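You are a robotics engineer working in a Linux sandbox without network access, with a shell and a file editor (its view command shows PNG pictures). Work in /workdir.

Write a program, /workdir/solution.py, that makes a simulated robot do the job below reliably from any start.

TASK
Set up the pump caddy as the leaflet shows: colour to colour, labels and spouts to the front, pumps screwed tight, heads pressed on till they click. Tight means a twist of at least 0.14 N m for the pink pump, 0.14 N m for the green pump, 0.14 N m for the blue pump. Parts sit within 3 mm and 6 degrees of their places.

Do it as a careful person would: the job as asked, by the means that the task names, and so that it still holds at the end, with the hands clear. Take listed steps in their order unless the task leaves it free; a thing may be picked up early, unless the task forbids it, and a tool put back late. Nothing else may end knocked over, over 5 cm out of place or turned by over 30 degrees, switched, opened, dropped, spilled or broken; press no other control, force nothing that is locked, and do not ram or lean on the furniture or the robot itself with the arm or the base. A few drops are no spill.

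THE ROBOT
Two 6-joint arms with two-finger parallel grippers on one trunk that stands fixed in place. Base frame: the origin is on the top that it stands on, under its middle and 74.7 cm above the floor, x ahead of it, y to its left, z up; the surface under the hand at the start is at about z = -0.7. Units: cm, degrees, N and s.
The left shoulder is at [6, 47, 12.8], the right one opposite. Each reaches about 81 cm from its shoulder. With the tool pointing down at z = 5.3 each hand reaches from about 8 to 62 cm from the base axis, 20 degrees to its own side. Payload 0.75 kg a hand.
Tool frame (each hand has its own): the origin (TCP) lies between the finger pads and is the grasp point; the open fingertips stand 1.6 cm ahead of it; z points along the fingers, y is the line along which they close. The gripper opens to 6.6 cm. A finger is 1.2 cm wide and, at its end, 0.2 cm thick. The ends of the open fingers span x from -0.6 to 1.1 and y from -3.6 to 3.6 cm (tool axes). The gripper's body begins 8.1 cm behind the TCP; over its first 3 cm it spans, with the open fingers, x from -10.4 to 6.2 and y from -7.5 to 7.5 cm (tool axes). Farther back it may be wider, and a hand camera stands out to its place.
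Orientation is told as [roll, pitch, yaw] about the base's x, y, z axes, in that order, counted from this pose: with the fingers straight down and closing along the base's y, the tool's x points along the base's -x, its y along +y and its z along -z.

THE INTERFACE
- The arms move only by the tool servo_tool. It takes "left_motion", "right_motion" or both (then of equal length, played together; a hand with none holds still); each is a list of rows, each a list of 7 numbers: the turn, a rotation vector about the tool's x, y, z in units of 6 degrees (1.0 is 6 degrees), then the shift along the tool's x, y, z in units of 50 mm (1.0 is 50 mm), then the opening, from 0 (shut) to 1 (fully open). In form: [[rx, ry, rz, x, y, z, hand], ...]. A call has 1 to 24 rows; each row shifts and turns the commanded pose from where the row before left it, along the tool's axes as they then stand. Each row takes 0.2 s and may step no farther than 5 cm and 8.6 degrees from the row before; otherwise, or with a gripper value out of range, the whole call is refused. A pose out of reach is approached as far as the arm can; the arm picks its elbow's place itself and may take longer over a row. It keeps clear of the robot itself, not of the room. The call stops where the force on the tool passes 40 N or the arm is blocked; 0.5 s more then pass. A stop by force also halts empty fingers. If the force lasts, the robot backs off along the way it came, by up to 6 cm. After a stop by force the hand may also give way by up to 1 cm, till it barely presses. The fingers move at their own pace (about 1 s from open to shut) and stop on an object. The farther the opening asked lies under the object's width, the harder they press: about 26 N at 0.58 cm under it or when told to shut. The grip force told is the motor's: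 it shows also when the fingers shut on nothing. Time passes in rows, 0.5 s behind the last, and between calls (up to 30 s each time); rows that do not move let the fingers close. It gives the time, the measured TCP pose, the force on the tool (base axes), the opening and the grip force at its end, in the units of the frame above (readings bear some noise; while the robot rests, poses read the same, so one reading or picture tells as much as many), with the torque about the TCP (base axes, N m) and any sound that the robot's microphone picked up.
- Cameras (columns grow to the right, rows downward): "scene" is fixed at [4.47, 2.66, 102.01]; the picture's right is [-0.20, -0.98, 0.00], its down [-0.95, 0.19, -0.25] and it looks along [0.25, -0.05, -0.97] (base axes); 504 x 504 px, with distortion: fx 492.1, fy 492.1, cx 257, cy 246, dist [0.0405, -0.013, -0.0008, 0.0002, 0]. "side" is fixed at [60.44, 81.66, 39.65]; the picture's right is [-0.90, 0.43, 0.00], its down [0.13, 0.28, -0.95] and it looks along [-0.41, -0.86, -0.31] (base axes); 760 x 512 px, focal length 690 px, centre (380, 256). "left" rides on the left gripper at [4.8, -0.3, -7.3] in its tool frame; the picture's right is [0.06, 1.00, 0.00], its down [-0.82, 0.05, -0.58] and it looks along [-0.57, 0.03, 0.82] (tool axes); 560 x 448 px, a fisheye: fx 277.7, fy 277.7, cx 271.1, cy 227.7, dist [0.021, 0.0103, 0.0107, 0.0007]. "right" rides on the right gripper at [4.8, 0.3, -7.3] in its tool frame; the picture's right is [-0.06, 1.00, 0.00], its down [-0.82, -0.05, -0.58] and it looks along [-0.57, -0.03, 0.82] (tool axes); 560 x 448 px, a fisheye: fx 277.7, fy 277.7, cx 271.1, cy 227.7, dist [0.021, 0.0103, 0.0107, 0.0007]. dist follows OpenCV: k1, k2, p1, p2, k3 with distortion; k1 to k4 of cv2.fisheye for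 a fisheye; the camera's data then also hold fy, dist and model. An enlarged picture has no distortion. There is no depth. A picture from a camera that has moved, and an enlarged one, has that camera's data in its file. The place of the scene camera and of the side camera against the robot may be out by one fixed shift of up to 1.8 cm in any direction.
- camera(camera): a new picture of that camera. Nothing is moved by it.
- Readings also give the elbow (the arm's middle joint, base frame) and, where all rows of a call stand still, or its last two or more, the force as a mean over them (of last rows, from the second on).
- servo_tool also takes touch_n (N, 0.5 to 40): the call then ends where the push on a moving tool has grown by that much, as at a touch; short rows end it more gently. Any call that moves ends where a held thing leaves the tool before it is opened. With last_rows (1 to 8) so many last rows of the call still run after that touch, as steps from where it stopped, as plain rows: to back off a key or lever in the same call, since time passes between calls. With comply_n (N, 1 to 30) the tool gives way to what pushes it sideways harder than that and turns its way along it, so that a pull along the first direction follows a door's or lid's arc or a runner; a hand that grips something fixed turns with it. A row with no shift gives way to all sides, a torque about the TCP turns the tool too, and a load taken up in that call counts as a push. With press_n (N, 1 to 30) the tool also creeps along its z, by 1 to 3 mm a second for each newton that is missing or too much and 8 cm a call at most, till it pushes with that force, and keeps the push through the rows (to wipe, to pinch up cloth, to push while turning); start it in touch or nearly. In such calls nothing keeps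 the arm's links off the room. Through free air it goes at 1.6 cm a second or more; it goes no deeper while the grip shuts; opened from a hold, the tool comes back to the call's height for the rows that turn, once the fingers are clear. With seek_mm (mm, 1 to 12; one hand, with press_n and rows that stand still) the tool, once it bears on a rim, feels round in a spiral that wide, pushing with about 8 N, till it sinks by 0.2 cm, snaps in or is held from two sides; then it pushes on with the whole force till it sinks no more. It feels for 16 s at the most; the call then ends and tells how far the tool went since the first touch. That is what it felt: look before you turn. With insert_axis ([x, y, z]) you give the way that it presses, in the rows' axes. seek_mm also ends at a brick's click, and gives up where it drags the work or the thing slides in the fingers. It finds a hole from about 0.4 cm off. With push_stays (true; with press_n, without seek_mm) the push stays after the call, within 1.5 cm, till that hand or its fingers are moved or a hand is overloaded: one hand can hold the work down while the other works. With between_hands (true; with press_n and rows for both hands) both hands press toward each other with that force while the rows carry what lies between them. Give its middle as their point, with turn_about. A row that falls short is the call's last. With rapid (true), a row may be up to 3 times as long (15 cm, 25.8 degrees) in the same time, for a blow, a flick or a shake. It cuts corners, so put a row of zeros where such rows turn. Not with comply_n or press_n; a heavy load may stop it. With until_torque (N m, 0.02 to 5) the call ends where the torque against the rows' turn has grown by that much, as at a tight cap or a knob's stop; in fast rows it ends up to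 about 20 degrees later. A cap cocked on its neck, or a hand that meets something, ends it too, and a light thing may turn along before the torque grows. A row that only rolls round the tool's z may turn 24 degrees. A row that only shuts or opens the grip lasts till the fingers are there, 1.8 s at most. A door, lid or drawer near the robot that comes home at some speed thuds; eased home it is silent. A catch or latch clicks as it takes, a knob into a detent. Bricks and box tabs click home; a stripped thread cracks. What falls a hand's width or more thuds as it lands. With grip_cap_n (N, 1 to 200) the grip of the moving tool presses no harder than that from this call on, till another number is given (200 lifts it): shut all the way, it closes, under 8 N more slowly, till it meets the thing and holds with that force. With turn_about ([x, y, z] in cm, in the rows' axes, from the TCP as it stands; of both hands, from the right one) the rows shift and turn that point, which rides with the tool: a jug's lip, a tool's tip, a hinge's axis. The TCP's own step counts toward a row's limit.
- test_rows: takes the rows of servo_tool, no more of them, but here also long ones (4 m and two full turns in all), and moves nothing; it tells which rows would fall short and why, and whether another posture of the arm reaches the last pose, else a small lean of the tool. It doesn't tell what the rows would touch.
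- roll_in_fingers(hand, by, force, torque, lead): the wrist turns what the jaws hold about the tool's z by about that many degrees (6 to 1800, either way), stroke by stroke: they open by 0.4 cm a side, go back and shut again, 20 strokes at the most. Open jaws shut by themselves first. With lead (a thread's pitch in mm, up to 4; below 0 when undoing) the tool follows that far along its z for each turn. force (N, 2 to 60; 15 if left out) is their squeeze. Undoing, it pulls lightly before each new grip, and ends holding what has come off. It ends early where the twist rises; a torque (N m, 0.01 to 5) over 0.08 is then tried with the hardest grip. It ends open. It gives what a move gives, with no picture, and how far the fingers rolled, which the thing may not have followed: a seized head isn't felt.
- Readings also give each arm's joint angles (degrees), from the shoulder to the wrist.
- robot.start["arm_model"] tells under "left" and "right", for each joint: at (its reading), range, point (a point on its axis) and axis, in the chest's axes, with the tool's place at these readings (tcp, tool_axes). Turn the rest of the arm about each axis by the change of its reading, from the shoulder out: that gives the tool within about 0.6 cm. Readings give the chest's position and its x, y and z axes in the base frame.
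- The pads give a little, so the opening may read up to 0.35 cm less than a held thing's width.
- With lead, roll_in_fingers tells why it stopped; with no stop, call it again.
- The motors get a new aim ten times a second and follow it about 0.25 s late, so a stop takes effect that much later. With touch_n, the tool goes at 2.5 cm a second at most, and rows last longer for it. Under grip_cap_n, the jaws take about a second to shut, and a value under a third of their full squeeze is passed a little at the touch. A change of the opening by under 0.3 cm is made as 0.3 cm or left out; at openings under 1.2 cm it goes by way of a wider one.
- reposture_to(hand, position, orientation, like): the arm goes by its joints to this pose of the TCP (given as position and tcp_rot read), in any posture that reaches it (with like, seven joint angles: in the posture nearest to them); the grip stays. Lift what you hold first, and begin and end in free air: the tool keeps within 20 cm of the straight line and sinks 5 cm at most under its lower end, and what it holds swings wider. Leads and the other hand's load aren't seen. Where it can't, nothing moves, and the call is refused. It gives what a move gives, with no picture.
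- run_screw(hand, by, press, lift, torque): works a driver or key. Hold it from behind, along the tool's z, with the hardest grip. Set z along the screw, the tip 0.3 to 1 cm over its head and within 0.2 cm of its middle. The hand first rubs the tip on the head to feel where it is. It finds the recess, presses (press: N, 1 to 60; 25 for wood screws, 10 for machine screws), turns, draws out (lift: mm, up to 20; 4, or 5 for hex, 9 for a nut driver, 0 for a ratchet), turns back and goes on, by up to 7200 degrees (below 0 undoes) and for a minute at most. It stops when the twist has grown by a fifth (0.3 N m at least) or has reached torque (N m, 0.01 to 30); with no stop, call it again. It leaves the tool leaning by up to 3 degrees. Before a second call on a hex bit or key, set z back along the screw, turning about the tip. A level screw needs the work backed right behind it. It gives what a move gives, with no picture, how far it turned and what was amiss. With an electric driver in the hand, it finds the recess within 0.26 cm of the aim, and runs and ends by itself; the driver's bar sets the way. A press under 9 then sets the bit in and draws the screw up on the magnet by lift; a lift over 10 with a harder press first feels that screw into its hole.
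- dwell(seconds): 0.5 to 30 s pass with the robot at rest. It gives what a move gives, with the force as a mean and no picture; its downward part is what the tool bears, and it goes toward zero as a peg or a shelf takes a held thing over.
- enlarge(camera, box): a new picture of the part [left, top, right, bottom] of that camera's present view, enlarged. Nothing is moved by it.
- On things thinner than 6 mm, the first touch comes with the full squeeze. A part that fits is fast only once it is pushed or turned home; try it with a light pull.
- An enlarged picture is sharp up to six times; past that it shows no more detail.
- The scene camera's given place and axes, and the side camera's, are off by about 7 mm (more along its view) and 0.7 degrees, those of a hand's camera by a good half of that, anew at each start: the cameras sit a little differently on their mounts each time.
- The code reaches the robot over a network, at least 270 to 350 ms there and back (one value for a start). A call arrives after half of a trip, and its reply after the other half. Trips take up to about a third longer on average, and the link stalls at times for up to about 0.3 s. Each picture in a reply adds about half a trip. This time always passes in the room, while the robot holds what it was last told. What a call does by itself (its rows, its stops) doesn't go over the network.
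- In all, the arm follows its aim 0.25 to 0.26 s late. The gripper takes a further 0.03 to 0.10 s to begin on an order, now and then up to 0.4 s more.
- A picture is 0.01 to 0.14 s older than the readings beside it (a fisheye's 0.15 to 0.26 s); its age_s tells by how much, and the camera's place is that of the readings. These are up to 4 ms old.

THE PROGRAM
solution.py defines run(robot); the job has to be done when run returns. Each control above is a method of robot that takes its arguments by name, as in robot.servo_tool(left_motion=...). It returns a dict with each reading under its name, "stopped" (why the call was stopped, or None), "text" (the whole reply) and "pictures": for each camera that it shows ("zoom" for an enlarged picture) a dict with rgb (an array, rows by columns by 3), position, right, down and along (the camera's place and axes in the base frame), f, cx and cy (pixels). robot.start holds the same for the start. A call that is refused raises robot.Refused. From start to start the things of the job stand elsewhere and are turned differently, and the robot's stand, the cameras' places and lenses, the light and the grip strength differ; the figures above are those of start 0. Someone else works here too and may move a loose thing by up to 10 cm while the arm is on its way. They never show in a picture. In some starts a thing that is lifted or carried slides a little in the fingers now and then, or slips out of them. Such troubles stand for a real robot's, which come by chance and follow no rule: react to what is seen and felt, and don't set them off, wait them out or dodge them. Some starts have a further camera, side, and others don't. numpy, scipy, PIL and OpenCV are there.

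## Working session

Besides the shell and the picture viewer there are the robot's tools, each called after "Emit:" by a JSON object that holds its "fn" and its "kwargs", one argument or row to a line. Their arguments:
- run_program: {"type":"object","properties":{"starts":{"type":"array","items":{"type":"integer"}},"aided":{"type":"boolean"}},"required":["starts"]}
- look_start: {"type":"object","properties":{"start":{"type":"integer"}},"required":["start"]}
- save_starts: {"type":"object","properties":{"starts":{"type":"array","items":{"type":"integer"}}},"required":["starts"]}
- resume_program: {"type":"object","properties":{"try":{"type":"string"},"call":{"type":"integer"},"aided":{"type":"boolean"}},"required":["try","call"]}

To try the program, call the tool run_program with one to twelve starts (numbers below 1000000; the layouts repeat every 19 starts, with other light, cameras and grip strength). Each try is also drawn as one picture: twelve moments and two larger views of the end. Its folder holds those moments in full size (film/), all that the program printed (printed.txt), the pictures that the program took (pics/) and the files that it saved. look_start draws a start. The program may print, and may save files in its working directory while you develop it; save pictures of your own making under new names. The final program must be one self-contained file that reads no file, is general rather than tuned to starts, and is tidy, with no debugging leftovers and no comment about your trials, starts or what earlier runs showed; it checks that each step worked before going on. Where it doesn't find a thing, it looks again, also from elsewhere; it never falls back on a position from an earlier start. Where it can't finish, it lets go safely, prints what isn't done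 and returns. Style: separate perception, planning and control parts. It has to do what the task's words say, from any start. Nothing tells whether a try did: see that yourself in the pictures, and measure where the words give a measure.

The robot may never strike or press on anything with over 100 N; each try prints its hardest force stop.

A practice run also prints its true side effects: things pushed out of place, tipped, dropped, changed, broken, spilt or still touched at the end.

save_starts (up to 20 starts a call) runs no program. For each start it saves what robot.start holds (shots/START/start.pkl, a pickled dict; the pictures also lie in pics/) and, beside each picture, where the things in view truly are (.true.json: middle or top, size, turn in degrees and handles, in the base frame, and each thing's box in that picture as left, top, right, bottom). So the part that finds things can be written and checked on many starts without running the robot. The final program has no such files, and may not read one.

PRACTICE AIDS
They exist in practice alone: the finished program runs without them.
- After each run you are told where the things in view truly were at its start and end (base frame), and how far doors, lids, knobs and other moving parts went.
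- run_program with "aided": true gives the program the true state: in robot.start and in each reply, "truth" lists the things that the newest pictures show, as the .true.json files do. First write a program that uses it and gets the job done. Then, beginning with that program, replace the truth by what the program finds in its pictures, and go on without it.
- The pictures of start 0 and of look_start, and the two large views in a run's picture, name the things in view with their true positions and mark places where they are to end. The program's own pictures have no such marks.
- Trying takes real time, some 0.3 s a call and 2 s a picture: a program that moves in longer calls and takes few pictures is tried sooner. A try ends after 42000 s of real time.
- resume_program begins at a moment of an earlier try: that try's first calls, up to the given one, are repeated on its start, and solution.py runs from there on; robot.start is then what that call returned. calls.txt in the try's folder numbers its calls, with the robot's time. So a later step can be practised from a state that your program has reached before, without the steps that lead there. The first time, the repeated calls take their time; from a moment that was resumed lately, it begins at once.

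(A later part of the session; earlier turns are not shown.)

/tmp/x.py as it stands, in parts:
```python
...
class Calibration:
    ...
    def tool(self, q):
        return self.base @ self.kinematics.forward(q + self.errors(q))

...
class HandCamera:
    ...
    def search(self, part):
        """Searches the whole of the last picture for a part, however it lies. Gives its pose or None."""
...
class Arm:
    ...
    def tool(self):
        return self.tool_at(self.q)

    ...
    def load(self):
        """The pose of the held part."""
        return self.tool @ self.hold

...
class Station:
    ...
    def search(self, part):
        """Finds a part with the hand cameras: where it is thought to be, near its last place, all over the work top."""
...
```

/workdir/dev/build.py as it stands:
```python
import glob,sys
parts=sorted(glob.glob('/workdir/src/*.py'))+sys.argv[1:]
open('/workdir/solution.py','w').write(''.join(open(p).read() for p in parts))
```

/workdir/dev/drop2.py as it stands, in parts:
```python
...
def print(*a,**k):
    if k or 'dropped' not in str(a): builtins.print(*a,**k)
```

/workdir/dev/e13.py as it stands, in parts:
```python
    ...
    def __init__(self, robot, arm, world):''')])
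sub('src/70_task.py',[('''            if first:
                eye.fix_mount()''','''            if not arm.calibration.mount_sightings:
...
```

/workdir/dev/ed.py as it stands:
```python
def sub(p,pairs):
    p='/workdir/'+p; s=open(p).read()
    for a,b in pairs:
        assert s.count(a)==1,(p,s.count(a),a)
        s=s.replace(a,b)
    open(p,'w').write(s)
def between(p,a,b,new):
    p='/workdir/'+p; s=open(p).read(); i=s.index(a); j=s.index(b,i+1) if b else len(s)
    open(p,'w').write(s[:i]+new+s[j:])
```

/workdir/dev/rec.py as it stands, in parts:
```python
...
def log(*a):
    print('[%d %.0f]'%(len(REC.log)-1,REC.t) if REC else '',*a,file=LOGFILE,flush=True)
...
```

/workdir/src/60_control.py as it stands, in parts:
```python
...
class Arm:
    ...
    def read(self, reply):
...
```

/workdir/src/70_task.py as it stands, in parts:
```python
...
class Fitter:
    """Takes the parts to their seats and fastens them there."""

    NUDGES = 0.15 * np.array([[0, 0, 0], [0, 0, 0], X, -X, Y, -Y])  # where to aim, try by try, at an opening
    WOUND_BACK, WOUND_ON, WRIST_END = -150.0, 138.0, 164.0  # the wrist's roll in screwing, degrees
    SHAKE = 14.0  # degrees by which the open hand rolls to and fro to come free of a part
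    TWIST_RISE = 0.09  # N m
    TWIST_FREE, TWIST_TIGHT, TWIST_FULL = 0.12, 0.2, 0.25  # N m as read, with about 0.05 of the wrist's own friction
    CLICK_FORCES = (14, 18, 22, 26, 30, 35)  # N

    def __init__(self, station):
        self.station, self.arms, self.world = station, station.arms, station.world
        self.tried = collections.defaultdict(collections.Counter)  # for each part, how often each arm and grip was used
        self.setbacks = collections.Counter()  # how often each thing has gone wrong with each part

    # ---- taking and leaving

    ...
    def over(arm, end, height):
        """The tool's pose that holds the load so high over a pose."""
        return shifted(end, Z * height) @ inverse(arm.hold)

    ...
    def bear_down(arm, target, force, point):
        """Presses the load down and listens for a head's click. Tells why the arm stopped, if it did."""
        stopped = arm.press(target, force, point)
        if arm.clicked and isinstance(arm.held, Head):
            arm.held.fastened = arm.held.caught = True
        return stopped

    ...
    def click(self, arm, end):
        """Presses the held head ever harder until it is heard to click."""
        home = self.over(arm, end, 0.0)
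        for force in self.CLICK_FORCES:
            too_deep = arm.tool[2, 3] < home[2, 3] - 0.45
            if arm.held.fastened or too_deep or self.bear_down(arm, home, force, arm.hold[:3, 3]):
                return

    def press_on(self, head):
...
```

```bash
cd /workdir && sed -n 560,690p runs/029_start427/log.txt | cut -c1-230; sed -n 1,80p src/60_control.py
```

```text
[492 958] inspect blue pump True True False (array([  7.20,   2.64,  10.06]), '150.8')
[492 958] LEG pink head right lean -15 at [ 0.00  0.00  1.75] cost 2.16 True [-7.20  2.65 12.37]
[494 965] fix right sup 0.95 n 71 [ 0.01  0.02  0.02 -0.01 -0.04 -0.00]
[494 965] measure pink head sup 0.94 n 60 [ 0.03  0.05  0.05  0.04  0.01 -0.27] at [ 17.53   4.08   0.03]
[496 967] fix right sup 0.94 n 58 [ 0.00 -0.01  0.02 -0.01 -0.02  0.03]
[496 967] measure pink head sup 0.95 n 69 [ 0.01 -0.01  0.03 -0.07 -0.02 -0.01] at [ 17.55   4.08   0.07]
[497 970] push left [ 0.06 -0.02 -0.01  0.09  0.10 -0.08] F [0.5, 0.9, 4.2] w 3.7
[498 971] push left [ 0.13  0.00  0.00  0.05  0.14 -0.04] F [-0.1, 0.7, 3.7] w 3.7
[499 973] settled 1 [-0.03  0.06  0.00  0.27  0.58  0.03]
[500 974] gripped pink head 2.35 26.3
[501 974] measure pink head sup 0.90 n 75 [ 0.07 -0.03 -0.00 -0.24 -0.04 -0.25] at [ 17.61   4.07   0.07]
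[501 974] fix right sup 0.99 n 28 [ 0.05 -0.01 -0.00  0.01 -0.03  0.04]
[504 982] measure pink head sup 0.00 n 36 [ 0.02  0.03 -0.02  0.03 -0.19  0.16] at [-3.11  2.82 15.48]
[504 982] measure pink head sup 0.93 n 65 [ 0.02  0.03 -0.02  0.05 -0.03 -8.88] at [-3.12  2.82 15.48]
[504 982] measure pink head sup 0.92 n 65 [ 0.00  0.00 -0.00  0.01 -0.14 -0.02] at [-3.11  2.82 15.48]
[504 982] fix right sup 0.77 n 106 [-0.02  0.02  0.01  0.04  0.01 -0.03]
[504 982] measure pink pump sup 0.96 n 26 [-0.01 -0.01 -0.01  0.06 -0.02 -0.01] at [-7.21  2.64 10.06]
[506 985] measure pink head sup 0.00 n 35 [-0.01  0.05 -0.05  0.05 -0.02 -0.07] at [-7.22  2.70 14.36]
[506 985] measure pink head sup 0.00 n 33 [-0.02  0.09 -0.07  0.80  0.18 -0.46] at [-7.23  2.75 14.33]
[506 985] fix right sup 0.80 n 110 [-0.01  0.00 -0.01  0.00  0.02 -0.04]
[507 987] settled 0 [ 0.02  0.01 -0.20  0.23 -0.22 -0.14]
[508 989] push left [-0.01  0.05 -0.38 -0.12 -0.32 -0.12] F [4.7, 10.3, 1.1] w 2.35
[509 991] press 4 left [-0.03  0.02 -0.25  0.55 -0.16 -0.22] F [-3.3, -11.6, 0.6] give [-0.01  0.47  0.32  0.89  0.11 -0.01] 
[509 991] sunk to [ 0.02 -0.05  0.87] of 0.62
[510 993] push left [ 0.04  0.03 -0.39 -0.09 -0.35 -0.22] F [3.4, 11.6, 10.6] w 2.35
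[511 994] press 4 left [-0.01  0.04 -0.37  0.41 -0.11  0.06] F [-3.6, -13.0, 0.5] give [-0.01  0.47  0.32  0.89  0.11 -0.01] 
[512 996] press 10 left [-0.04  0.08 -0.11  1.24 -0.19  0.23] F [4.2, 2.2, 14.9] give [-0.02  1.18  0.79  2.23  0.29 -0.02] 
[512 996] sunk to [ 0.03 -0.14  0.41] of 0.30
[516 1001] fix right sup 0.81 n 110 [ 0.00  0.00  0.01 -0.01 -0.03  0.02]
[516 1001] measure pink head sup 0.00 n 2 [ 0.05 -0.12 -0.02  0.01  0.00 -0.14] at [-7.14  1.97 14.79]
[516 1001] measure pink head sup 0.40 n 19 [ 0.08 -1.19 -0.20 -0.03 -0.03  1.17] at [-7.12  0.90 14.61]
[516 1001] measure pink head sup 0.55 n 17 [ 0.15 -0.57 -1.00 -6.74 -5.35  0.46] at [-7.05  1.52 13.81]
[516 1001] along? pink head None
[518 1003] fix right sup 0.81 n 106 [-0.01 -0.00  0.01 -0.03  0.02  0.03]
[518 1003] measure pink head sup 0.96 n 23 [-0.02  0.04 -0.03 -0.01  0.00  0.02] at [-7.18  2.53 12.86]
[518 1003] inserted pink head True False [-7.18  2.53 12.86]
[525 1025] fix left sup 0.66 n 41 [ 0.02 -0.01 -0.03 -0.10 -0.03  0.00]
[525 1025] measure pink head sup 1.00 n 39 [ 0.03  0.13 -0.04 -0.02  0.00  0.18] at [-7.16  2.66 12.82]
[527 1027] fix left sup 0.61 n 36 [-0.01  0.01 -0.02 -0.02  0.02 -0.00]
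[527 1027] measure pink head sup 0.96 n 44 [ 0.02 -0.01 -0.04 -0.06 -0.01 -0.01] at [-7.14  2.64 12.79]
[528 1030] push left [-0.21 -0.23 -0.66 -0.73  0.91  0.09] F [8.1, -15.2, 5.5] w 3.7
[529 1032] push left [-0.19 -0.23 -0.66 -0.96  1.31  0.05] F [2.2, -4.4, -0.6] w 3.7
[532 1036] settled 3 [-0.05 -0.02 -0.09 -0.13  0.56  0.09]
[533 1038] gripped pink head 2.35 25.4
[534 1039] push left [-0.07 -0.02  0.02 -0.00 -0.01  0.08] F [5.2, -10.2, -2.0] w 2.35
[535 1041] HEARD snap
[535 1041] press 14 left [ 0.01 -0.03 -0.21  0.52  0.29 -0.18] F [4.8, -4.9, 18.0] give [ 0.05  1.59  1.04  0.81 -0.01 -0.00] snap
[539 1046] fix left sup 0.65 n 35 [-0.01 -0.00 -0.01 -0.05 -0.01 -0.03]
[539 1046] measure pink head sup 0.00 n 7 [ 0.08 -0.17  0.05  0.01 -0.00 -1.24] at [-7.17  2.52 14.59]
[539 1046] measure pink head sup 0.46 n 24 [ 0.05  1.15 -0.04 -0.00 -0.00 -0.22] at [-7.20  3.85 14.50]
[539 1046] measure pink head sup 0.85 n 41 [-0.08  0.56 -1.12  2.78  7.40  0.34] at [-7.33  3.26 13.42]
[539 1046] along? pink head [-0.08  0.56 -1.12]
[541 1048] fix left sup 0.62 n 38 [-0.00  0.00 -0.01 -0.02  0.02  0.00]
[541 1048] measure pink head sup 1.00 n 39 [ 0.05  0.05 -0.05  0.02 -0.00  0.41] at [-7.13  2.72 12.73]
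[541 1048] LEG green head right lean 0 at [ 0.00  0.00  1.75] cost 0.86 True [  0.00   2.63  12.39]
[547 1067] fix right sup 0.67 n 28 [ 0.01  0.03  0.00 -0.01  0.00 -0.09]
[547 1067] measure green head sup 0.96 n 65 [-0.02  0.07 -0.03  0.03  0.03 -0.36] at [17.49 -2.90 -0.04]
[549 1069] fix right sup 0.55 n 19 [ 0.01  0.01  0.00 -0.02 -0.00 -0.01]
[549 1069] measure green head sup 0.93 n 71 [ 0.01 -0.00 -0.02  0.03  0.02 -0.04] at [17.50 -2.90 -0.06]
[550 1072] push left [-0.05  0.01 -0.07 -0.05  0.10 -0.05] F [1.0, 1.1, 3.4] w 3.75
[551 1074] push left [-0.01  0.06 -0.09  0.08 -0.17 -0.00] F [0.4, 0.5, 3.6] w 3.75
[551 1074] settled 0 [-0.01  0.06 -0.09  0.08 -0.17 -0.00]
[552 1075] gripped green head 2.35 26.1
[553 1075] measure green head sup 0.87 n 81 [ 0.01 -0.02  0.06 -0.21 -0.11  0.05] at [17.52 -2.91  0.00]
[553 1075] fix right sup 0.92 n 10 [ 0.01  0.00 -0.00 -0.02 -0.00  0.00]
[556 1083] measure green head sup 0.87 n 60 [-0.01  0.01 -0.00  0.11  0.14  0.68] at [  3.84   3.94  15.33]
[556 1083] fix right sup 0.85 n 94 [-0.00  0.01  0.02 -0.01 -0.01  0.01]
[556 1083] measure green pump sup 0.94 n 16 [ 0.01  0.01 -0.01  0.01  0.01  0.00] at [  0.01   2.64  10.08]
[558 1086] measure green head sup 0.89 n 42 [-0.00 -0.01 -0.00  0.04  0.04  0.61] at [-0.04  2.76 14.72]
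[558 1086] fix right sup 0.78 n 99 [-0.01 -0.00 -0.01 -0.00 -0.01  0.00]
[559 1088] settled 0 [ 0.01  0.03  0.01 -0.03  0.02 -0.01]
[560 1090] push left [ 0.01  0.05 -0.11 -0.02 -0.24  0.04] F [4.0, 8.2, 9.5] w 2.35
[560 1090] sunk to [-0.02 -0.05  0.73] of 0.62
[561 1091] press 14 left [-0.02  0.03 -0.54  0.38 -0.09  0.22] F [1.6, 1.3, 15.6] give [-0.03  1.47  1.05  0.55 -0.02  0.00] 
[562 1093] HEARD snap
[562 1093] press 18 left [-0.03  0.03 -0.19  0.59 -0.15  0.03] F [3.7, 5.1, 19.3] give [-0.03  1.89  1.35  0.71 -0.02  0.00] snap
[566 1098] fix right sup 0.75 n 94 [-0.01  0.01  0.00 -0.01 -0.01 -0.00]
[566 1098] measure green head sup 0.00 n 11 [-0.01 -0.06 -0.01  0.01  0.01  3.87] at [  0.01   2.54  14.14]
[566 1098] measure green head sup 0.42 n 22 [ 0.25 -0.90 -0.06  0.00  0.01 -0.22] at [  0.27   1.71  14.09]
[566 1098] measure green head sup 0.97 n 32 [ 0.02 -0.17 -1.49 -4.75 -0.41  0.77] at [  0.04   2.43  12.66]
[566 1098] along? green head [ 0.02 -0.17 -1.49]
[568 1100] fix right sup 0.79 n 91 [-0.00  0.01  0.01 -0.01 -0.02  0.00]
[568 1100] measure green head sup 0.74 n 17 [-0.00  0.01  0.00 -0.00 -0.00 -0.21] at [  0.02   2.60  12.52]
[568 1100] measure green head sup 0.83 n 19 [-0.01  0.02 -0.01 -0.00 -0.00 -0.23] at [  0.02   2.61  12.51]
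[568 1100] measure green head sup 0.83 n 19 [ 0.01  0.02 -0.02  0.06 -0.68 -0.22] at [  0.03   2.61  12.50]
[568 1100] inserted green head True True [  0.02   2.61  12.51]
[568 1100] LEG blue head right lean 0 at [ 0.00  0.00  1.75] cost 0.48 True [  7.20   2.64  12.36]
[571 1106] fix right sup 0.94 n 15 [ 0.02 -0.03  0.00 -0.02 -0.03  0.06]
[571 1106] measure blue head sup 0.96 n 66 [ 0.03  0.05 -0.04  0.01  0.00 -0.25] at [17.51 11.09 -0.06]
[573 1109] fix right sup 0.86 n 12 [ 0.02 -0.03 -0.00 -0.02 -0.03  0.06]
[573 1109] measure blue head sup 0.93 n 71 [ 0.00  0.01  0.01  0.01 -0.00 -0.04] at [17.51 11.10 -0.05]
[574 1112] push left [-0.04  0.00 -0.00  0.15  0.13  0.06] F [0.4, 1.4, 4.2] w 3.75
[575 1114] push left [-0.04  0.00 -0.00 -0.03  0.01  0.03] F [1.1, -0.7, 3.4] w 3.75
[575 1114] settled 0 [-0.04  0.00 -0.00 -0.03  0.01  0.03]
[576 1115] gripped blue head 2.35 26.1
[577 1115] measure blue head sup 0.81 n 76 [ 0.07  0.03 -0.00  0.22  0.02  0.30] at [17.59 11.12 -0.04]
[577 1115] measure blue head sup 0.81 n 75 [ 0.07  0.06 -0.01  1.24  0.09  0.30] at [17.59 11.15 -0.05]
[577 1115] fix right sup 1.00 n 5 [ 0.04 -0.05 -0.02  0.01 -0.04  0.08]
[580 1121] measure blue head sup 0.89 n 85 [ 0.01 -0.02  0.03  0.00  0.08 -0.12] at [ 11.28   2.67  15.45]
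[580 1121] fix right sup 0.69 n 79 [ 0.00  0.01  0.01  0.01  0.01 -0.01]
[580 1121] measure blue pump sup 1.00 n 17 [-0.00  0.02 -0.01  0.01  0.01  0.00] at [  7.20   2.65  10.06]
[582 1124] measure blue head sup 0.00 n 29 [-0.02 -0.14  0.18  0.02  0.03  0.20] at [  7.16   2.49  14.68]
[582 1124] measure blue head sup 0.00 n 31 [-0.02 -0.17  0.24  0.67  0.14  1.46] at [  7.16   2.46  14.74]
[582 1124] fix right sup 0.80 n 89 [-0.02 -0.00 -0.01  0.00 -0.03  0.04]
[583 1126] settled 0 [-0.02  0.04  0.10 -0.15  0.03 -0.10]
[584 1128] push left [-0.00 -0.01 -0.27 -0.22 -0.04 -0.10] F [-0.2, 0.2, 6.3] w 2.35
[585 1129] press 4 left [-0.06 -0.00 -0.20 -0.08  0.02 -0.18] F [-0.1, 0.5, 6.6] give [-0.01  0.36  0.29 -0.13 -0.05  0.01] 
[585 1129] sunk to [ 0.06  0.00  0.82] of 0.62
[586 1131] press 14 left [-0.07 -0.02 -0.56  0.19  0.23  0.13] F [2.9, 2.6, 14.9] give [-0.03  1.28  1.04  0.52 -0.02  0.00] 
[587 1133] HEARD snap
[587 1133] press 18 left [-0.02  0.01 -0.17  0.19 -0.11  0.17] F [3.5, 2.8, 17.7] give [-0.04  1.64  1.33  0.66 -0.02  0.00] snap
[591 1137] fix right sup 0.78 n 87 [-0.00  0.00  0.01 -0.02 -0.02  0.02]
[591 1137] measure blue head sup 0.00 n 6 [ 0.13 -0.11  0.00  0.01  0.01  1.00] at [  7.42   2.50  14.17]
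[591 1137] measure blue head sup 0.35 n 17 [-0.07 -0.91 -0.07 -0.00  0.01  6.99] at [  7.21   1.71  14.09]
[591 1137] measure blue head sup 0.85 n 29 [-0.14 -0.28 -1.27 -4.98  2.84  0.18] at [  7.14   2.34  12.89]
[591 1137] along? blue head [-0.14 -0.28 -1.27]
[593 1140] fix right sup 0.80 n 85 [-0.00  0.01  0.00  0.01 -0.04 -0.00]
[593 1140] measure blue head sup 0.87 n 20 [-0.00  0.01  0.06  0.01 -0.01 -0.01] at [  7.21   2.64  12.59]
[593 1140] inserted blue head True True [  7.21   2.64  12.59]
[596 1146] fix right sup 0.74 n 66 [ 0.00  0.00 -0.00 -0.01 -0.01  0.03]
[596 1146] measure pink head sup 1.00 n 29 [ 0.02 -0.04 -0.08 -0.02 -0.01 -0.53] at [-7.11  2.68 12.65]
[596 1146] inspect pink head True True False (array([-7.11,  2.68, 12.65]), '0.1')
[596 1146] measure green head sup 0.93 n 27 [-0.03  0.01 -0.02  0.01  0.00  0.43] at [-0.01  2.62 12.49]
[596 1146] inspect green head True True False (array([-0.01,  2.62, 12.49]), '0.4')
[596 1146] measure blue head sup 1.00 n 17 [-0.01 -0.01 -0.01  0.00  0.00  0.01] at [  7.20   2.63  12.58]
[596 1146] inspect blue head True True False (array([  7.20,   2.63,  12.58]), '-0.1')
[597 1151] END


# ======================================================================================
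# Control
# ======================================================================================

class Friction:
    """Each joint stops short of its aim: by its sag, and by a dead band against the way that it was moving.

    Both have a fixed share and one that grows with the joint's load. They are tracked as the arm moves.
    """

    TYPICAL = [[0, 0.17, 0, 0], [0, 0.45, -0.16, 0.08], [0, 0.3, -0.09, 0.04],
               [0, 0.12, -0.5, 0.4], [0, 0.18, 0, 0.3], [0, 0.17, 0, 0]]
    DOUBT = [[0.15, 0.08, 0, 0], [0.3, 0.2, 0.03, 0.03], [0.3, 0.2, 0.03, 0.03],
             [0.1, 0.08, 0.3, 0.3], [0.12, 0.1, 0.3, 0.3], [0.15, 0.08, 0, 0]]
    DRIFT = np.array([[0.12, 0.03], [0.25, 0.15], [0.25, 0.12], [0.1, 0.04], [0.15, 0.05], [0.15, 0.03]])

    def __init__(self):
        self.state = np.array(self.TYPICAL, float)
        self.covariance = np.array([np.diag(doubt) ** 2 for doubt in self.DOUBT])

    @staticmethod
    def terms(ways, torques):
        return np.c_[np.ones(6), ways, torques, ways * abs(torques)]

    def lead(self, ways, torques):
        return (self.terms(ways, torques) * self.state).sum(1)

    def learn(self, ways, torques, lags, travel):
        self.covariance[:, [0, 1], [0, 1]] += (self.DRIFT * np.clip(travel / 25, 0.3, 1.0)) ** 2
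        for joint in np.flatnonzero(ways):
            h, P = self.terms(ways, torques)[joint], self.covariance[joint]
            gain = P @ h / (h @ P @ h + 0.12 ** 2)
            self.state[joint] += gain * np.clip(lags[joint] - h @ self.state[joint], -1.2, 1.2)
            self.covariance[joint] = P - np.outer(gain, h @ P)
        self.state[:, [1, 3]] = np.maximum(self.state[:, [1, 3]], [0.03, 0.0])


def told_tool(reply, side):
    turn = Rotation.from_euler("xyz", reply[side + "_tcp_rot"], degrees=True).as_matrix()
    return pose(turn @ FINGERS_DOWN, reply[side + "_position"])


class Arm:
    """One arm with its hand. Poses are the tool's true ones, in the world."""

    ROW_SHIFT, ROW_TURN, ROW_ROLL, ROWS = 4.8, 8.3 * DEG, 23.0, 24
    COARSENESS = [1.5, 4.0, 2.0, 0.7, 0.7, 0.3]  # how loath each joint is to be used for a small correction
    STIFFNESS = np.array([0.75, 4.6, 4.0, 0.18, 0.65, 0.18])  # N m for each degree that a joint is held back
    MOST_GIVE = 6.0  # degrees by which a joint may be held back in pressing
    CALLS_PER_RESET = 14
    STRETCHED = 24.0  # the elbow's reading below which the arm is all but straight
    FAR_OUT = 42.0  # and below which a brisk move reads as a large force on the tool

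    def __init__(self, robot, side):
        self.robot, self.side = robot, side
        self.kinematics = Kinematics(robot.start, side)
        self.told_mount = inverse(told_tool(robot.start, side)) @ Picture(robot.start["pictures"][side]).told
        self.calibration = Calibration(self.kinematics, np.eye(4), self.told_mount)
        self.friction = Friction()
        self.aim = told_tool(robot.start, side)  # where the motors are told to put the tool, in the base frame
        self.aim_age = math.inf  # rows add to the aim, so it is known less well with each call
        self.opening = FULL_OPENING
        self.correction = np.eye(4)  # from the calibrated pose to the one that the last picture showed
        self.held, self.hold, self.grip = None, None, None  # the part in the fingers, its pose in the tool's frame
        self.clicked, self.emptied = False, False  # since the fingers last moved: a click heard, the load lost
        self.read(robot.start)

    def read(self, reply):
        q = np.array(reply[self.side + "_joint angles"])[Kinematics.JOINTS]
        self.q = self.kinematics.refine(q, told_tool(reply, self.side))
        self.width = reply[self.side + "_width"]
        self.twist = reply[self.side + "_wrist_torque"][2]  # against screwing down
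        self.clicked |= bool(re.search("snap|click", str(reply.get("heard"))))
        self.emptied |= "left the tool" in str(reply.get("stopped"))
        self.reply = reply  # DEV
        return reply.get("stopped")

    def tool_at(self, q):
```

View /workdir/runs/029_start427/film.png

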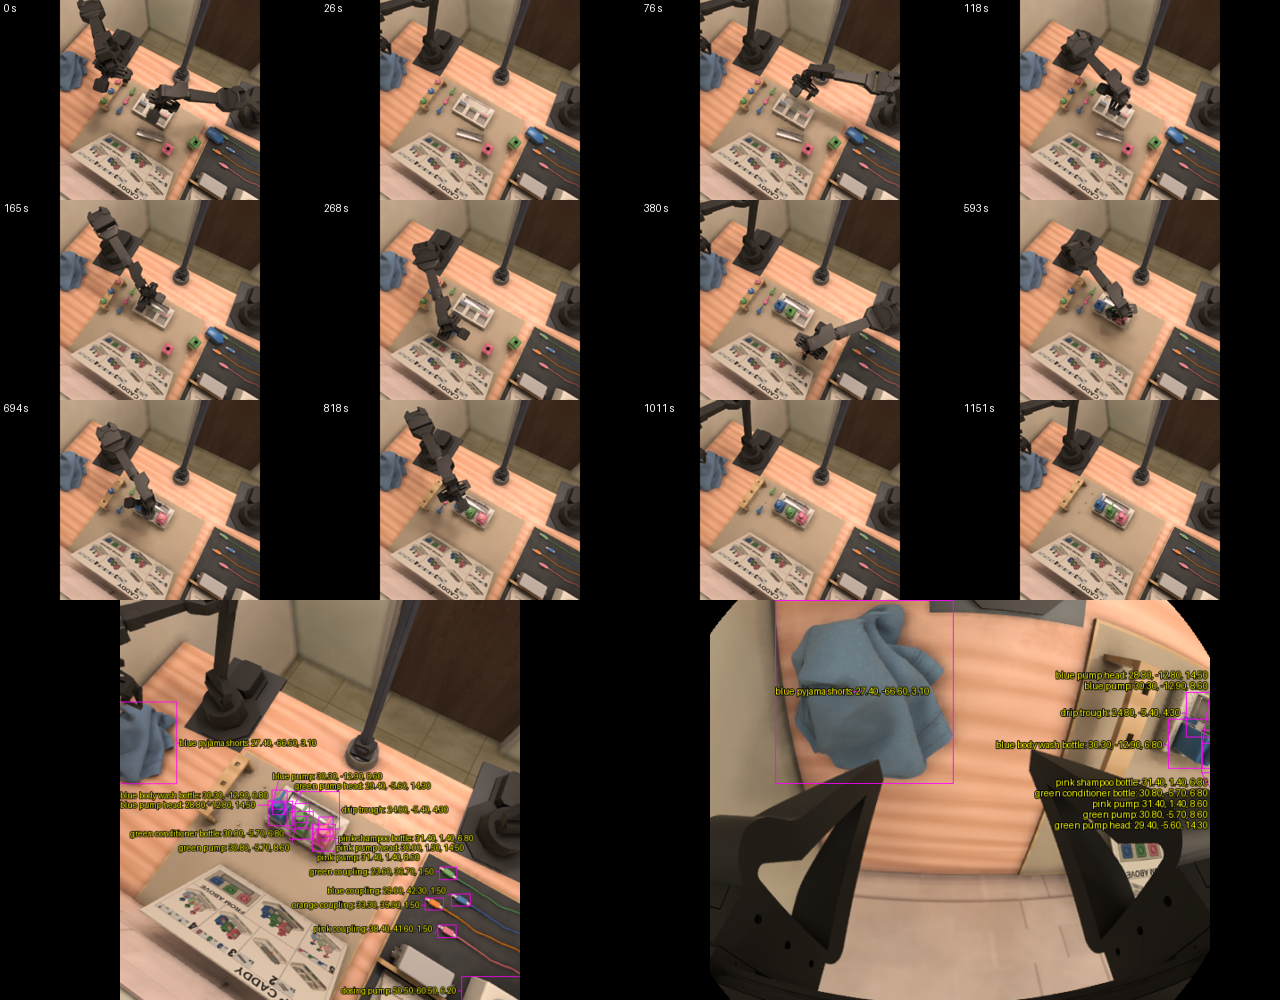

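```bash
cd /workdir && ls shots/0 shots/0/pics; python3 -c "
import json
for n in ('scene','side'):
  try:
    d=json.load(open('shots/0/pics/000_%s.true.json'%n))
  except Exception as e: print(e); continue
  d=d if isinstance(d,list) else d.get('things',d)
  for t in d:
    if 'pink' in t['name'] and 'coupl' not in t['name'] or 'caddy' in t['name']: print(t)
  break
"; grep -n -i -E "head|stem" src/20_models.py src/25_parts.py | head -50
```

```text
shots/0:
pics
start.pkl

shots/0/pics:
000_left.json
000_left.png
000_left.true.json
000_right.json
000_right.png
000_right.true.json
000_scene.json
000_scene.png
000_scene.true.json
000_side.json
000_side.png
000_side.true.json
{'name': 'pink shampoo bottle', 'centre': [31.1, 24.8, 5.4], 'size': [4.9, 4.9, 10.5], 'yaw': -28.0, 'tilt': 0, 'foot_top_z': [0.2, 10.7], 'box': [124, 257, 157, 288]}
{'name': 'pink pump', 'centre': [22.7, -28.5, 6.4], 'size': [3.2, 3.2, 11.2], 'yaw': -99.0, 'tilt': 0, 'foot_top_z': [0.8, 12.0], 'box': [403, 246, 422, 264]}
{'name': 'pink pump head', 'centre': [29.3, -21.4, 1.3], 'size': [2.5, 5.5, 2.3], 'yaw': -99.0, 'tilt': 0, 'foot_top_z': [0.2, 2.5], 'box': [353, 227, 366, 253]}
{'name': 'pump caddy', 'centre': [29.4, -3.7, 2.0], 'size': [22.5, 12.5, 3.6], 'yaw': -99.0, 'tilt': 0, 'foot_top_z': [0.2, 3.8], 'box': [223, 222, 334, 288]}
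{'name': 'caddy work board', 'centre': [45.2, -6.1, 3.9], 'size': [60.0, 54.0, 9.3], 'yaw': -99.0, 'tilt': 0, 'foot_top_z': [-0.7, 8.6], 'box': [135, 73, 426, 316]}
{'name': 'caddy leaflet', 'centre': [62.8, -2.6, 13.4], 'size': [42.0, 19.3, 26.5], 'yaw': -99.0, 'tilt': 0, 'foot_top_z': [0.2, 26.7], 'box': [119, 10, 354, 161]}
src/20_models.py:17:COLLAR_RADIUS, COLLAR_HEIGHT, STEM_TOP, TUBE_LENGTH = 1.585, 1.8, 3.39, 7.8
src/20_models.py:18:HEAD_RADIUS, HEAD_HEIGHT, SPOUT_REACH = 1.25, 2.3, 4.22
src/20_models.py:19:COLLAR_SEAT, HEAD_SEAT = 9.25, 2.3  # heights of a collar on its bottle and of a head on its collar
src/20_models.py:135:    """`topped` is 1 with its pump on, 2 with the head too."""
src/20_models.py:137:    toppings = [(pump_shape(colour), COLLAR_SEAT), (head_shape(colour), COLLAR_SEAT + HEAD_SEAT)][:topped]
src/20_models.py:150:                  Solid(lathe((0.4, COLLAR_HEIGHT), (0.4, STEM_TOP - 0.1), (0.3, STEM_TOP)), "any"),
src/20_models.py:155:def head_shape(colour):
src/20_models.py:156:    disc = lathe((0.94, 1.04), (HEAD_RADIUS, 1.6), (HEAD_RADIUS, 2.07), (1.05, HEAD_HEIGHT))
src/25_parts.py:253:class Head(Part):
src/25_parts.py:254:    kind, gates, spare, approach = "head", (STEM_TOP - HEAD_SEAT,), 1.2, 4.5
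src/25_parts.py:256:    grips = [Grip([0, 0, 1.75], side + off, lean, [0.2, 0, 0.8], 2 * HEAD_RADIUS, (off / 40) ** 2)
src/25_parts.py:258:    pressing_grips = [Grip([0, 0, 1.75], side + off, lean, [0.2, 0, 0.8], 2 * HEAD_RADIUS,
src/25_parts.py:264:        super().__init__(colour, head_shape(colour), level_pose(0, 0, HEAD_SEAT), pump)
src/25_parts.py:306:        self.heads = [Head(pump.colour, pump) for pump in self.pumps]
src/25_parts.py:307:        self.steps = [[self.trough], self.bottles, self.pumps, self.heads]
src/25_parts.py:315:            place = level_pose(*(a + b) / 2, 0, heading(b - a) - math.pi / 2)
```

View /workdir/start0/pics/000_side.png

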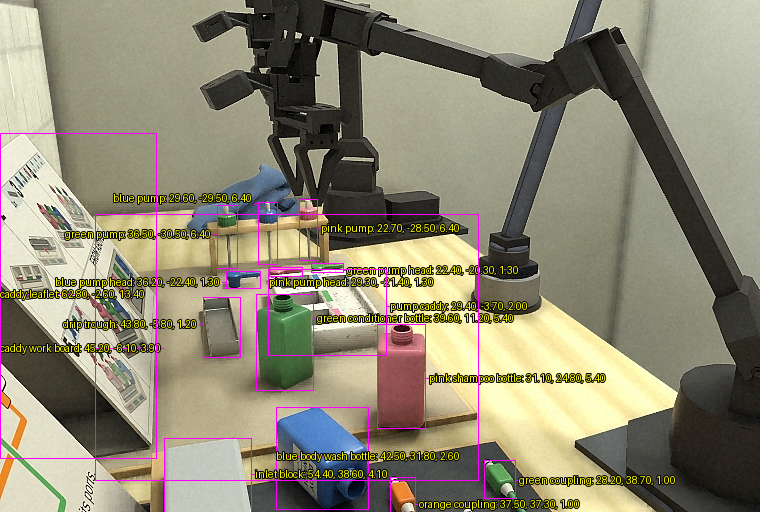

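```bash
cd /workdir && cat > dev/t50.py <<'E'
import re,glob,sys,collections
import numpy as np
rows=[]
for d in sorted(glob.glob('runs/0*_start*')):
    if d.split('/')[1][:3] not in sys.argv[1].split(','): continue
    try: L=open(d+'/log.txt').read().split('\n')
    except: continue
    cur=None; info={}
    for i,l in enumerate(L):
        m=re.search(r'gripped (\w+) head',l)
        if m: cur=m[1]
        m=re.search(r'(press (\d+)|push) left \[(.*?)\] F \[(.*?)\].*snap',l)
        if m and cur: info[cur]=[int(m[2] or 0),float(m[3].split()[2]),float(m[4].split(',')[2])]
    for c in info:
        h=[l for l in L if 'inspect %s head True'%c in l]; p=[l for l in L if 'inspect %s pump True'%c in l]
        if not h or not p: continue
        z=lambda l: float(re.search(r'array\(\[(.*?)\]',l)[1].split(',')[2])
        rows.append((d[5:],c,*info[c],z(h[-1]),z(p[-1])))
if len(sys.argv)>2:
    for r in rows: print(*r)
a=np.array([r[5] for r in rows]); print(len(a),np.histogram(a,np.arange(12.1,12.81,0.05)))
for f in sorted({r[2] for r in rows}): 
    b=np.array([r[5] for r in rows if r[2]==f]); print(f,len(b),b.min(),b.mean().round(2),b.max())
E
python3 dev/t50.py 029 v; python3 dev/t50.py 017,018,019,020,021,022,023,024,026,029; sed -n 150,251p src/60_control.py; sed -n 250,280p src/25_parts.py
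```

```text
029_start426 pink 14 -0.07 17.0 12.39 10.04
029_start426 green 18 -0.04 20.4 12.37 10.06
029_start426 blue 18 -0.11 17.7 12.46 10.05
029_start427 pink 14 -0.21 18.0 12.65 10.07
029_start427 green 18 -0.19 19.3 12.49 10.09
029_start427 blue 18 -0.17 17.7 12.58 10.06
029_start428 pink 22 0.06 18.6 12.41 10.07
029_start428 green 22 -0.06 22.7 12.38 10.05
029_start428 blue 22 0.05 25.3 12.37 10.06
029_start429 pink 18 0.18 22.8 12.45 10.15
029_start429 green 22 -0.08 27.5 12.39 10.09
029_start429 blue 18 -0.18 18.5 12.45 10.07
029_start430 pink 18 0.09 25.6 12.38 10.07
029_start430 green 22 -0.05 26.5 12.41 10.04
029_start430 blue 22 -0.04 20.0 12.37 10.01
029_start431 pink 18 -0.13 20.7 12.45 10.05
029_start431 green 18 -0.17 16.4 12.44 10.06
029_start431 blue 22 -0.07 22.4 12.45 10.05
029_start432 pink 14 -0.07 13.3 12.42 10.03
029_start432 green 18 0.05 16.3 12.42 10.08
029_start432 blue 18 -0.04 23.8 12.44 10.04
029_start433 pink 18 -0.09 25.0 12.42 10.08
029_start433 green 22 -0.05 27.1 12.39 10.07
029_start433 blue 22 -0.09 19.3 12.36 10.05
029_start434 pink 18 -0.11 18.0 12.43 10.06
029_start434 green 18 -0.02 20.4 12.38 10.06
029_start434 blue 22 0.05 18.2 12.36 10.07
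029_start435 pink 18 -0.05 16.2 12.43 10.04
029_start435 green 18 0.17 28.7 12.4 10.15
029_start435 blue 18 -0.04 18.4 12.42 10.05
029_start436 pink 18 -0.05 19.2 12.42 10.11
029_start436 green 18 -0.08 14.5 12.42 10.08
029_start436 blue 22 -0.08 27.5 12.44 10.06
029_start437 pink 18 0.15 26.0 12.41 10.17
029_start437 green 14 -0.13 13.6 12.42 10.03
029_start437 blue 22 -0.03 22.2 12.34 10.02
36 (array([ 0,  0,  0,  0,  1, 12, 19,  2,  0,  1,  1,  0,  0,  0]), array([12.1 , 12.15, 12.2 , 12.25, 12.3 , 12.35, 12.4 , 12.45, 12.5 ,
       12.55, 12.6 , 12.65, 12.7 , 12.75, 12.8 ]))
14 4 12.39 12.47 12.65
18 20 12.37 12.43 12.58
22 12 12.34 12.39 12.45
195 (array([ 0,  0,  0,  1, 25, 79, 47, 25,  7,  8,  3,  0,  0,  0]), array([12.1 , 12.15, 12.2 , 12.25, 12.3 , 12.35, 12.4 , 12.45, 12.5 ,
       12.55, 12.6 , 12.65, 12.7 , 12.75, 12.8 ]))
10 2 12.39 12.4 12.4
14 23 12.36 12.47 12.65
18 119 12.3 12.41 12.64
22 51 12.33 12.4 12.51
    def send(self, aims):
        """Plays aims of the tool in the base frame, one a row where they are near enough."""
        steps = [self.aim]
        for end in aims:
            last = steps[-1]
            twist = twist_between(last, end)
            count = math.ceil(max(np.linalg.norm(twist[:3]) / self.ROW_SHIFT,
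                                  np.linalg.norm(twist[3:]) / self.ROW_TURN, 1e-6))
            steps += [nudged(last, twist * (k + 1) / count) for k in range(count)]
        return self.play([inverse(a) @ b for a, b in zip(steps, steps[1:])])

    def roll(self, degrees, pace=ROW_ROLL, **options):
        """Turns the last joint alone, by `pace` degrees a row at most."""
        count = math.ceil(max(abs(degrees), 1e-6) / pace)
        return self.play([pose(rot(Z * degrees * DEG / count))] * count, **options)

    def set_opening(self, opening):
        self.opening, self.clicked, self.emptied = opening, False, False
        self.play([np.eye(4)])

    # ---- moves

    def follow(self, path, free=True):
        """Leads the joints along a path, one posture a row, each ahead by what its friction takes."""
        aims, ways, turned_at, start = [], np.zeros(6), self.q.copy(), self.q
        for q in path:
            moved = q - turned_at
            ways = np.where(abs(moved) > 0.06, np.sign(moved), ways)
            turned_at = np.where((abs(moved) > 0.06) | (moved * ways > 0), q, turned_at)
            aims.append(q + self.lead(q, ways))
        stopped = self.send([self.kinematics.forward(q) for q in aims + aims[-1:] * 2])
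        if free and not stopped:
            self.friction.learn(ways, self.torques(self.q), aims[-1] - self.q, abs(self.q - start).max())
        return stopped

    def travel(self, route):
        """Moves the joints evenly from posture to posture, easing off at each."""
        if self.q[2] < self.STRETCHED < route[0][2]:  # led by rows, a straight elbow might fold the wrong way
            step = route[0] - self.q
            self.reposture(self.q + step * min(1.0, (self.STRETCHED + 10 - self.q[2]) / step[2]))
        elif self.aim_age > self.CALLS_PER_RESET:
            self.reposture(self.q)
        path, last = [], self.q
        for q in route:
            shift, turn = stride(self, last, q)
            pace = (0.7 if self.held else 0.95) * (0.6 if min(last[2], q[2]) < self.FAR_OUT else 1.0)
            rows = max(shift / self.ROW_SHIFT, turn / self.ROW_TURN) / pace
            speeds = np.minimum(np.minimum(np.arange(1, rows + 3), np.arange(1, rows + 3)[::-1]), 2.5)
            path += [last + (q - last) * share for share in np.cumsum(speeds) / speeds.sum()]
            last = q
        stopped = self.follow(path)
        if stopped:
            raise Trouble(f"the {self.side} arm was stopped on its way: {stopped}")

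    def straight(self, target, step):
        """Postures that lead the tool straight to the target, `step` apart."""
        start = self.tool
        twist = twist_between(start, target)
        count = math.ceil(max(np.linalg.norm(twist[:3]), 15 * np.linalg.norm(twist[3:]), 1e-6) / step)
        path = [self.solve(nudged(start, twist * (k + 1) / count)) for k in range(count)]
        if any(q is None or np.any(q < self.kinematics.limits[:, 0]) or np.any(q > self.kinematics.limits[:, 1])
               for q in path) or abs(np.diff([self.q] + path, axis=0)).max() > 25:
            raise Trouble(f"the {self.side} arm cannot reach there")
        return path

    def move(self, target, step=1.2):
        stopped = self.follow(self.straight(target, step))
        if stopped:
            raise Trouble(f"the {self.side} hand was stopped: {stopped}")

    def push(self, target, step=0.5):
        """Moves straight towards a target that the tool may not get to. Gives by how much it fell short."""
        way = unit(target[:3, 3] - self.tool[:3, 3])
        self.follow(self.straight(target, step), free=False)
        log("push left", fmt(twist_between(self.tool, target)), "F", self.reply[self.side + "_contact_force"], "w", self.width)
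        return way @ (target[:3, 3] - self.tool[:3, 3])

    def press(self, target, force, point):
        """Bears straight down with a force (N) at a point of the tool's frame, keeping the tool over the target."""
        q = self.straight(shifted(target, Z * (self.tool[2, 3] - target[2, 3])), 5.0)[-1]
        give = -force * self.rates(q, point)[2] / (100 * DEG) / self.STIFFNESS
        give /= max(1.0, abs(give).max() / self.MOST_GIVE)
        aim = self.kinematics.forward(q + give + self.lead(q, np.clip((q + give - self.q) / 0.1, -1, 1)))
        stopped = self.send([blend(self.aim, aim, share) for share in (0.4, 0.7, 1.0, 1.0)])
        log("press %.0f left" % force, fmt(twist_between(self.tool, target)), "F", self.reply[self.side + "_contact_force"], "give", give, self.reply.get("heard", ""))
        return stopped

    def relax(self):
        """Takes the push off whatever the hand touches."""
        self.follow([self.q], free=False)

    def settle(self, target, point=(0, 0, 0), shift=0.06, turn=0.7 * DEG, tries=5):
        """Corrects the last small error as it shows at a point of the tool's frame, best with the finest joints."""
        allowed = np.r_[shift, shift, 0.22, np.broadcast_to(turn, 3)]
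        for n in range(tries + 1):
            tool = self.tool
            miss = carrying(tool[:3, 3], apply(tool, point)) @ twist_between(tool, target) / allowed
            if abs(miss).max() < 1 or n == tries:
                break
            J = self.rates(self.q, point) / allowed[:, None]
            self.follow([self.q + np.linalg.solve(J.T @ J + np.diag(self.COARSENESS) ** 2, J.T @ miss)])
        log("settled", n, fmt(miss * allowed))
        return super().lift(place) if self.over_seat(place) or tilt_of(place) > 25 * DEG else TUBE_LENGTH + 1.5


class Head(Part):
    kind, gates, spare, approach = "head", (STEM_TOP - HEAD_SEAT,), 1.2, 4.5
    lead_in, proud, play, seating_force = 0.47, 0.4, 0.25, 10.0
    grips = [Grip([0, 0, 1.75], side + off, lean, [0.2, 0, 0.8], 2 * HEAD_RADIUS, (off / 40) ** 2)
             for side in (90, 270) for off in (0, -18, 18, -35, 35) for lean in (0, -15, -30, -45, 15, 30, 45)]
    pressing_grips = [Grip([0, 0, 1.75], side + off, lean, [0.2, 0, 0.8], 2 * HEAD_RADIUS,
                           cost + (off / 40) ** 2 + abs(lean) / 3)
                      for side, cost in ((90, 0.4), (270, 0.0))
                      for off in (0, -18, 18, -35, 35) for lean in (0, -8, 8, -15, 15)]

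    def __init__(self, colour, pump):
        super().__init__(colour, head_shape(colour), level_pose(0, 0, HEAD_SEAT), pump)
        pump.guest = self

    @property
    def seat(self):
        """The spout points to the caddy's front, however the pump is turned."""
        return pose(self.hosts[-1].pose[:3, :3], apply(self.host.pose, self.own_seat[:3, 3]))

    @property
    def turned_to_fit(self):
        return True

    def turn_told_by(self, points):
        return (points[:, 1] < -2.0).sum() >= 7

    def shows_to(self, eye, others):
        """The spout does not stand out against a thing of its own colour."""
```

```bash
cd /workdir && python3 dev/t50.py 017,018,019,020,021,022,023,024,026,029 v | awk '$6>12.5 && NF==7'; sed -n 60,157p src/25_parts.py; sed -n 280,300p src/25_parts.py
```

```text
017_start43 green 14 -0.18 17.0 12.59 10.08
022_start190 green 14 -0.17 16.8 12.62 10.07
022_start194 pink 14 -0.19 16.7 12.55 10.06
022_start198 pink 18 -0.25 13.4 12.59 10.06
022_start198 blue 18 -0.23 17.3 12.64 10.04
022_start199 blue 14 -0.21 13.9 12.58 10.07
023_start202 green 18 -0.23 19.0 12.52 10.04
023_start202 blue 18 -0.22 19.1 12.59 10.05
024_start192 pink 18 -0.12 15.9 12.55 10.07
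024_start211 pink 14 -0.22 19.9 12.58 10.08
024_start217 pink 14 -0.17 13.5 12.57 10.06
024_start218 pink 14 -0.31 16.6 12.55 10.09
024_start220 blue 22 -0.05 26.2 12.51 10.06
024_start223 green 18 -0.14 20.8 12.51 10.04
024_start227 pink 18 -0.18 21.3 12.57 10.07
026_start382 pink 18 -0.11 20.3 12.51 10.07
029_start427 pink 14 -0.21 18.0 12.65 10.07
029_start427 blue 18 -0.17 17.7 12.58 10.06
        self.guest = None  # the part that it takes in turn
        self.seated = False  # whether the last look showed it in its seat
        self.caught = False  # whether a thread or a catch holds it there
        self.fastened = not self.proud
        self.last_seen = np.zeros(3)
        self.body = [s for s in shape.solids if s.edge == colour or not colour]
        corners = np.vstack([s.vertices for s in self.body])
        self.middle = (corners.min(0) + corners.max(0)) / 2

    @property
    def seat(self):
        return self.host.pose @ self.own_seat

    @property
    def hosts(self):
        """The things that bear it, from its own host down to the caddy."""
        return [self.host] + (self.host.hosts if isinstance(self.host, Part) else [])

    @property
    def upright(self):
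        return tilt_of(self.pose) < 25 * DEG

    @property
    def all_ups(self):
        """Directions of its own, evenly spread, that stand for all the ways in which it can lie askew."""
        return [rot(Z * turn) @ rot(X * tilt) @ Z for tilt in np.linspace(0, math.pi, 9)
                for count in [max(1, round(2.5 * self.period * math.sin(tilt)))]
                for turn in np.linspace(0, self.period, count, endpoint=False)]

    @property
    def host_in_place(self):
        return all(host.seated for host in self.hosts[:-1])

    @property
    def ready_to_seat(self):
        return True

    @property
    def done(self):
        return self.seated and self.fastened and self.faces_front

    @property
    def faces_front(self):
        yaw = yaw_of(inverse(self.seat) @ self.pose)
        return not self.period or min(abs(wrap(yaw - turn)) for turn in self.turns) < 4.5 * DEG

    @property
    def turned_to_fit(self):
        return self.faces_front

    def steady(self, place):
        """Whether it can stay in this pose without leaning on something."""
        return True

    def shows_to(self, eye, others):
        """How well a camera there would see whether it sits right, from 0 to 1."""
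        return 1.0

    def over_seat(self, place, within=1.5):
        return self.host_in_place and place is not None and np.linalg.norm(place[:2, 3] - self.seat[:2, 3]) < within

    def note(self, place):
        """Takes in a measured pose. In its seat the part stands upright, within its play."""
        self.pose, self.last_seen = place, apply(place, self.middle)
        self.seated = (self.over_seat(place, 0.2 + self.play) and self.ready_to_seat and self.turned_to_fit
                       and tilt_of(place) < 5 * DEG and -0.4 < self.height_over_seat < 0.3 + 1.3 * self.proud)
        if self.seated:
            least, most = [-self.play, -self.play, 0], [self.play, self.play, 2 * self.proud]
            offset = np.clip((place - self.seat)[:3, 3], least, most)
            self.pose = level_pose(*self.seat[:3, 3] + offset, yaw_of(place))
        elif not self.over_seat(place):
            self.caught, self.fastened = False, not self.proud

    @property
    def height_over_seat(self):
        """Of its highest point."""
        return apply(self.pose, self.shape.vertices)[:, 2].max() - apply(self.seat, self.shape.vertices)[:, 2].max()

    def lose(self):
        if self.pose is not None:
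            self.last_seen = apply(self.pose, self.middle)
        self.pose, self.seated = None, False

    def resting(self, up, yaw, x, y, ground):
        """The pose in which it rests on the ground with its middle over (x, y)."""
        R = rot(Z * yaw) @ rot_between(up, Z)
        middle = R @ self.middle
        return pose(R, [x - middle[0], y - middle[1], ground - (self.shape.vertices @ R[2]).min()])

    def rests(self):
        """Which of its own directions may point up when it is put down on the way, the preferred one first."""
        return [Z] + ([] if self.upright else sorted(self.flanks, key=lambda up: -up @ self.pose[2, :3])[:2])

    def lift(self, place):
        """How far it is to be drawn straight up from this pose."""
        return 2.0 + (self.gates[0] if self.over_seat(place) else 0.0)


        """The spout does not stand out against a thing of its own colour."""
        spout = apply(self.pose, box_corners((-0.7, 0.7), (-2.5, -3.4, -SPOUT_REACH), (1.75,)))
        return 1.0 - hidden(eye, spout, others, colour=self.colour).mean()


def ground_level(x, y):
    """The height of the work top."""
    return 0.0 if y > BOARD_FRONT and x < BOARD_END else -BOARD_THICKNESS


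def in_work_area(x, y):
    return abs(x) < 52 and -34 < y < LEAFLET_FOOT


class World:
    """What is known about the work place. `base` is the pose of the robot's base frame in it."""

    def __init__(self, order, base):
        self.base = base
        self.caddy = Thing("caddy", caddy_shape(order), np.eye(4))
        self.leaflet = Thing("leaflet", leaflet_shape(), np.eye(4))
```

```bash
cd /workdir && cp -r src bak/src_029 && cd dev && python3 - <<'E'
from ed import sub
sub('src/70_task.py',[('''        """Presses the held head ever harder until it is heard to click."""
        home = self.over(arm, end, 0.0)
        for force in self.CLICK_FORCES:
            too_deep = arm.tool[2, 3] < home[2, 3] - 0.45
            if arm.held.fastened or too_deep or self.bear_down(arm, home, force, arm.hold[:3, 3]):
                return
''','''        """Presses the held head ever harder until it is heard to click, and then the rest of the way home."""
        home = self.over(arm, end, 0.0)
        for force in self.CLICK_FORCES:
            short = arm.tool[2, 3] - home[2, 3]
            is_home = arm.held.fastened and (short < 0.04 or force > self.HOME_FORCE)
            if is_home or short < -0.45 or self.bear_down(arm, home, force, arm.hold[:3, 3]):
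                return
'''),
("    CLICK_FORCES = (14, 18, 22, 26, 30, 35)  # N","    CLICK_FORCES, HOME_FORCE = (14, 18, 22, 26, 30, 35), 26  # N")])
E
cd /workdir && python3 dev/build.py dev/rec.py
```

```text
(no output)
```

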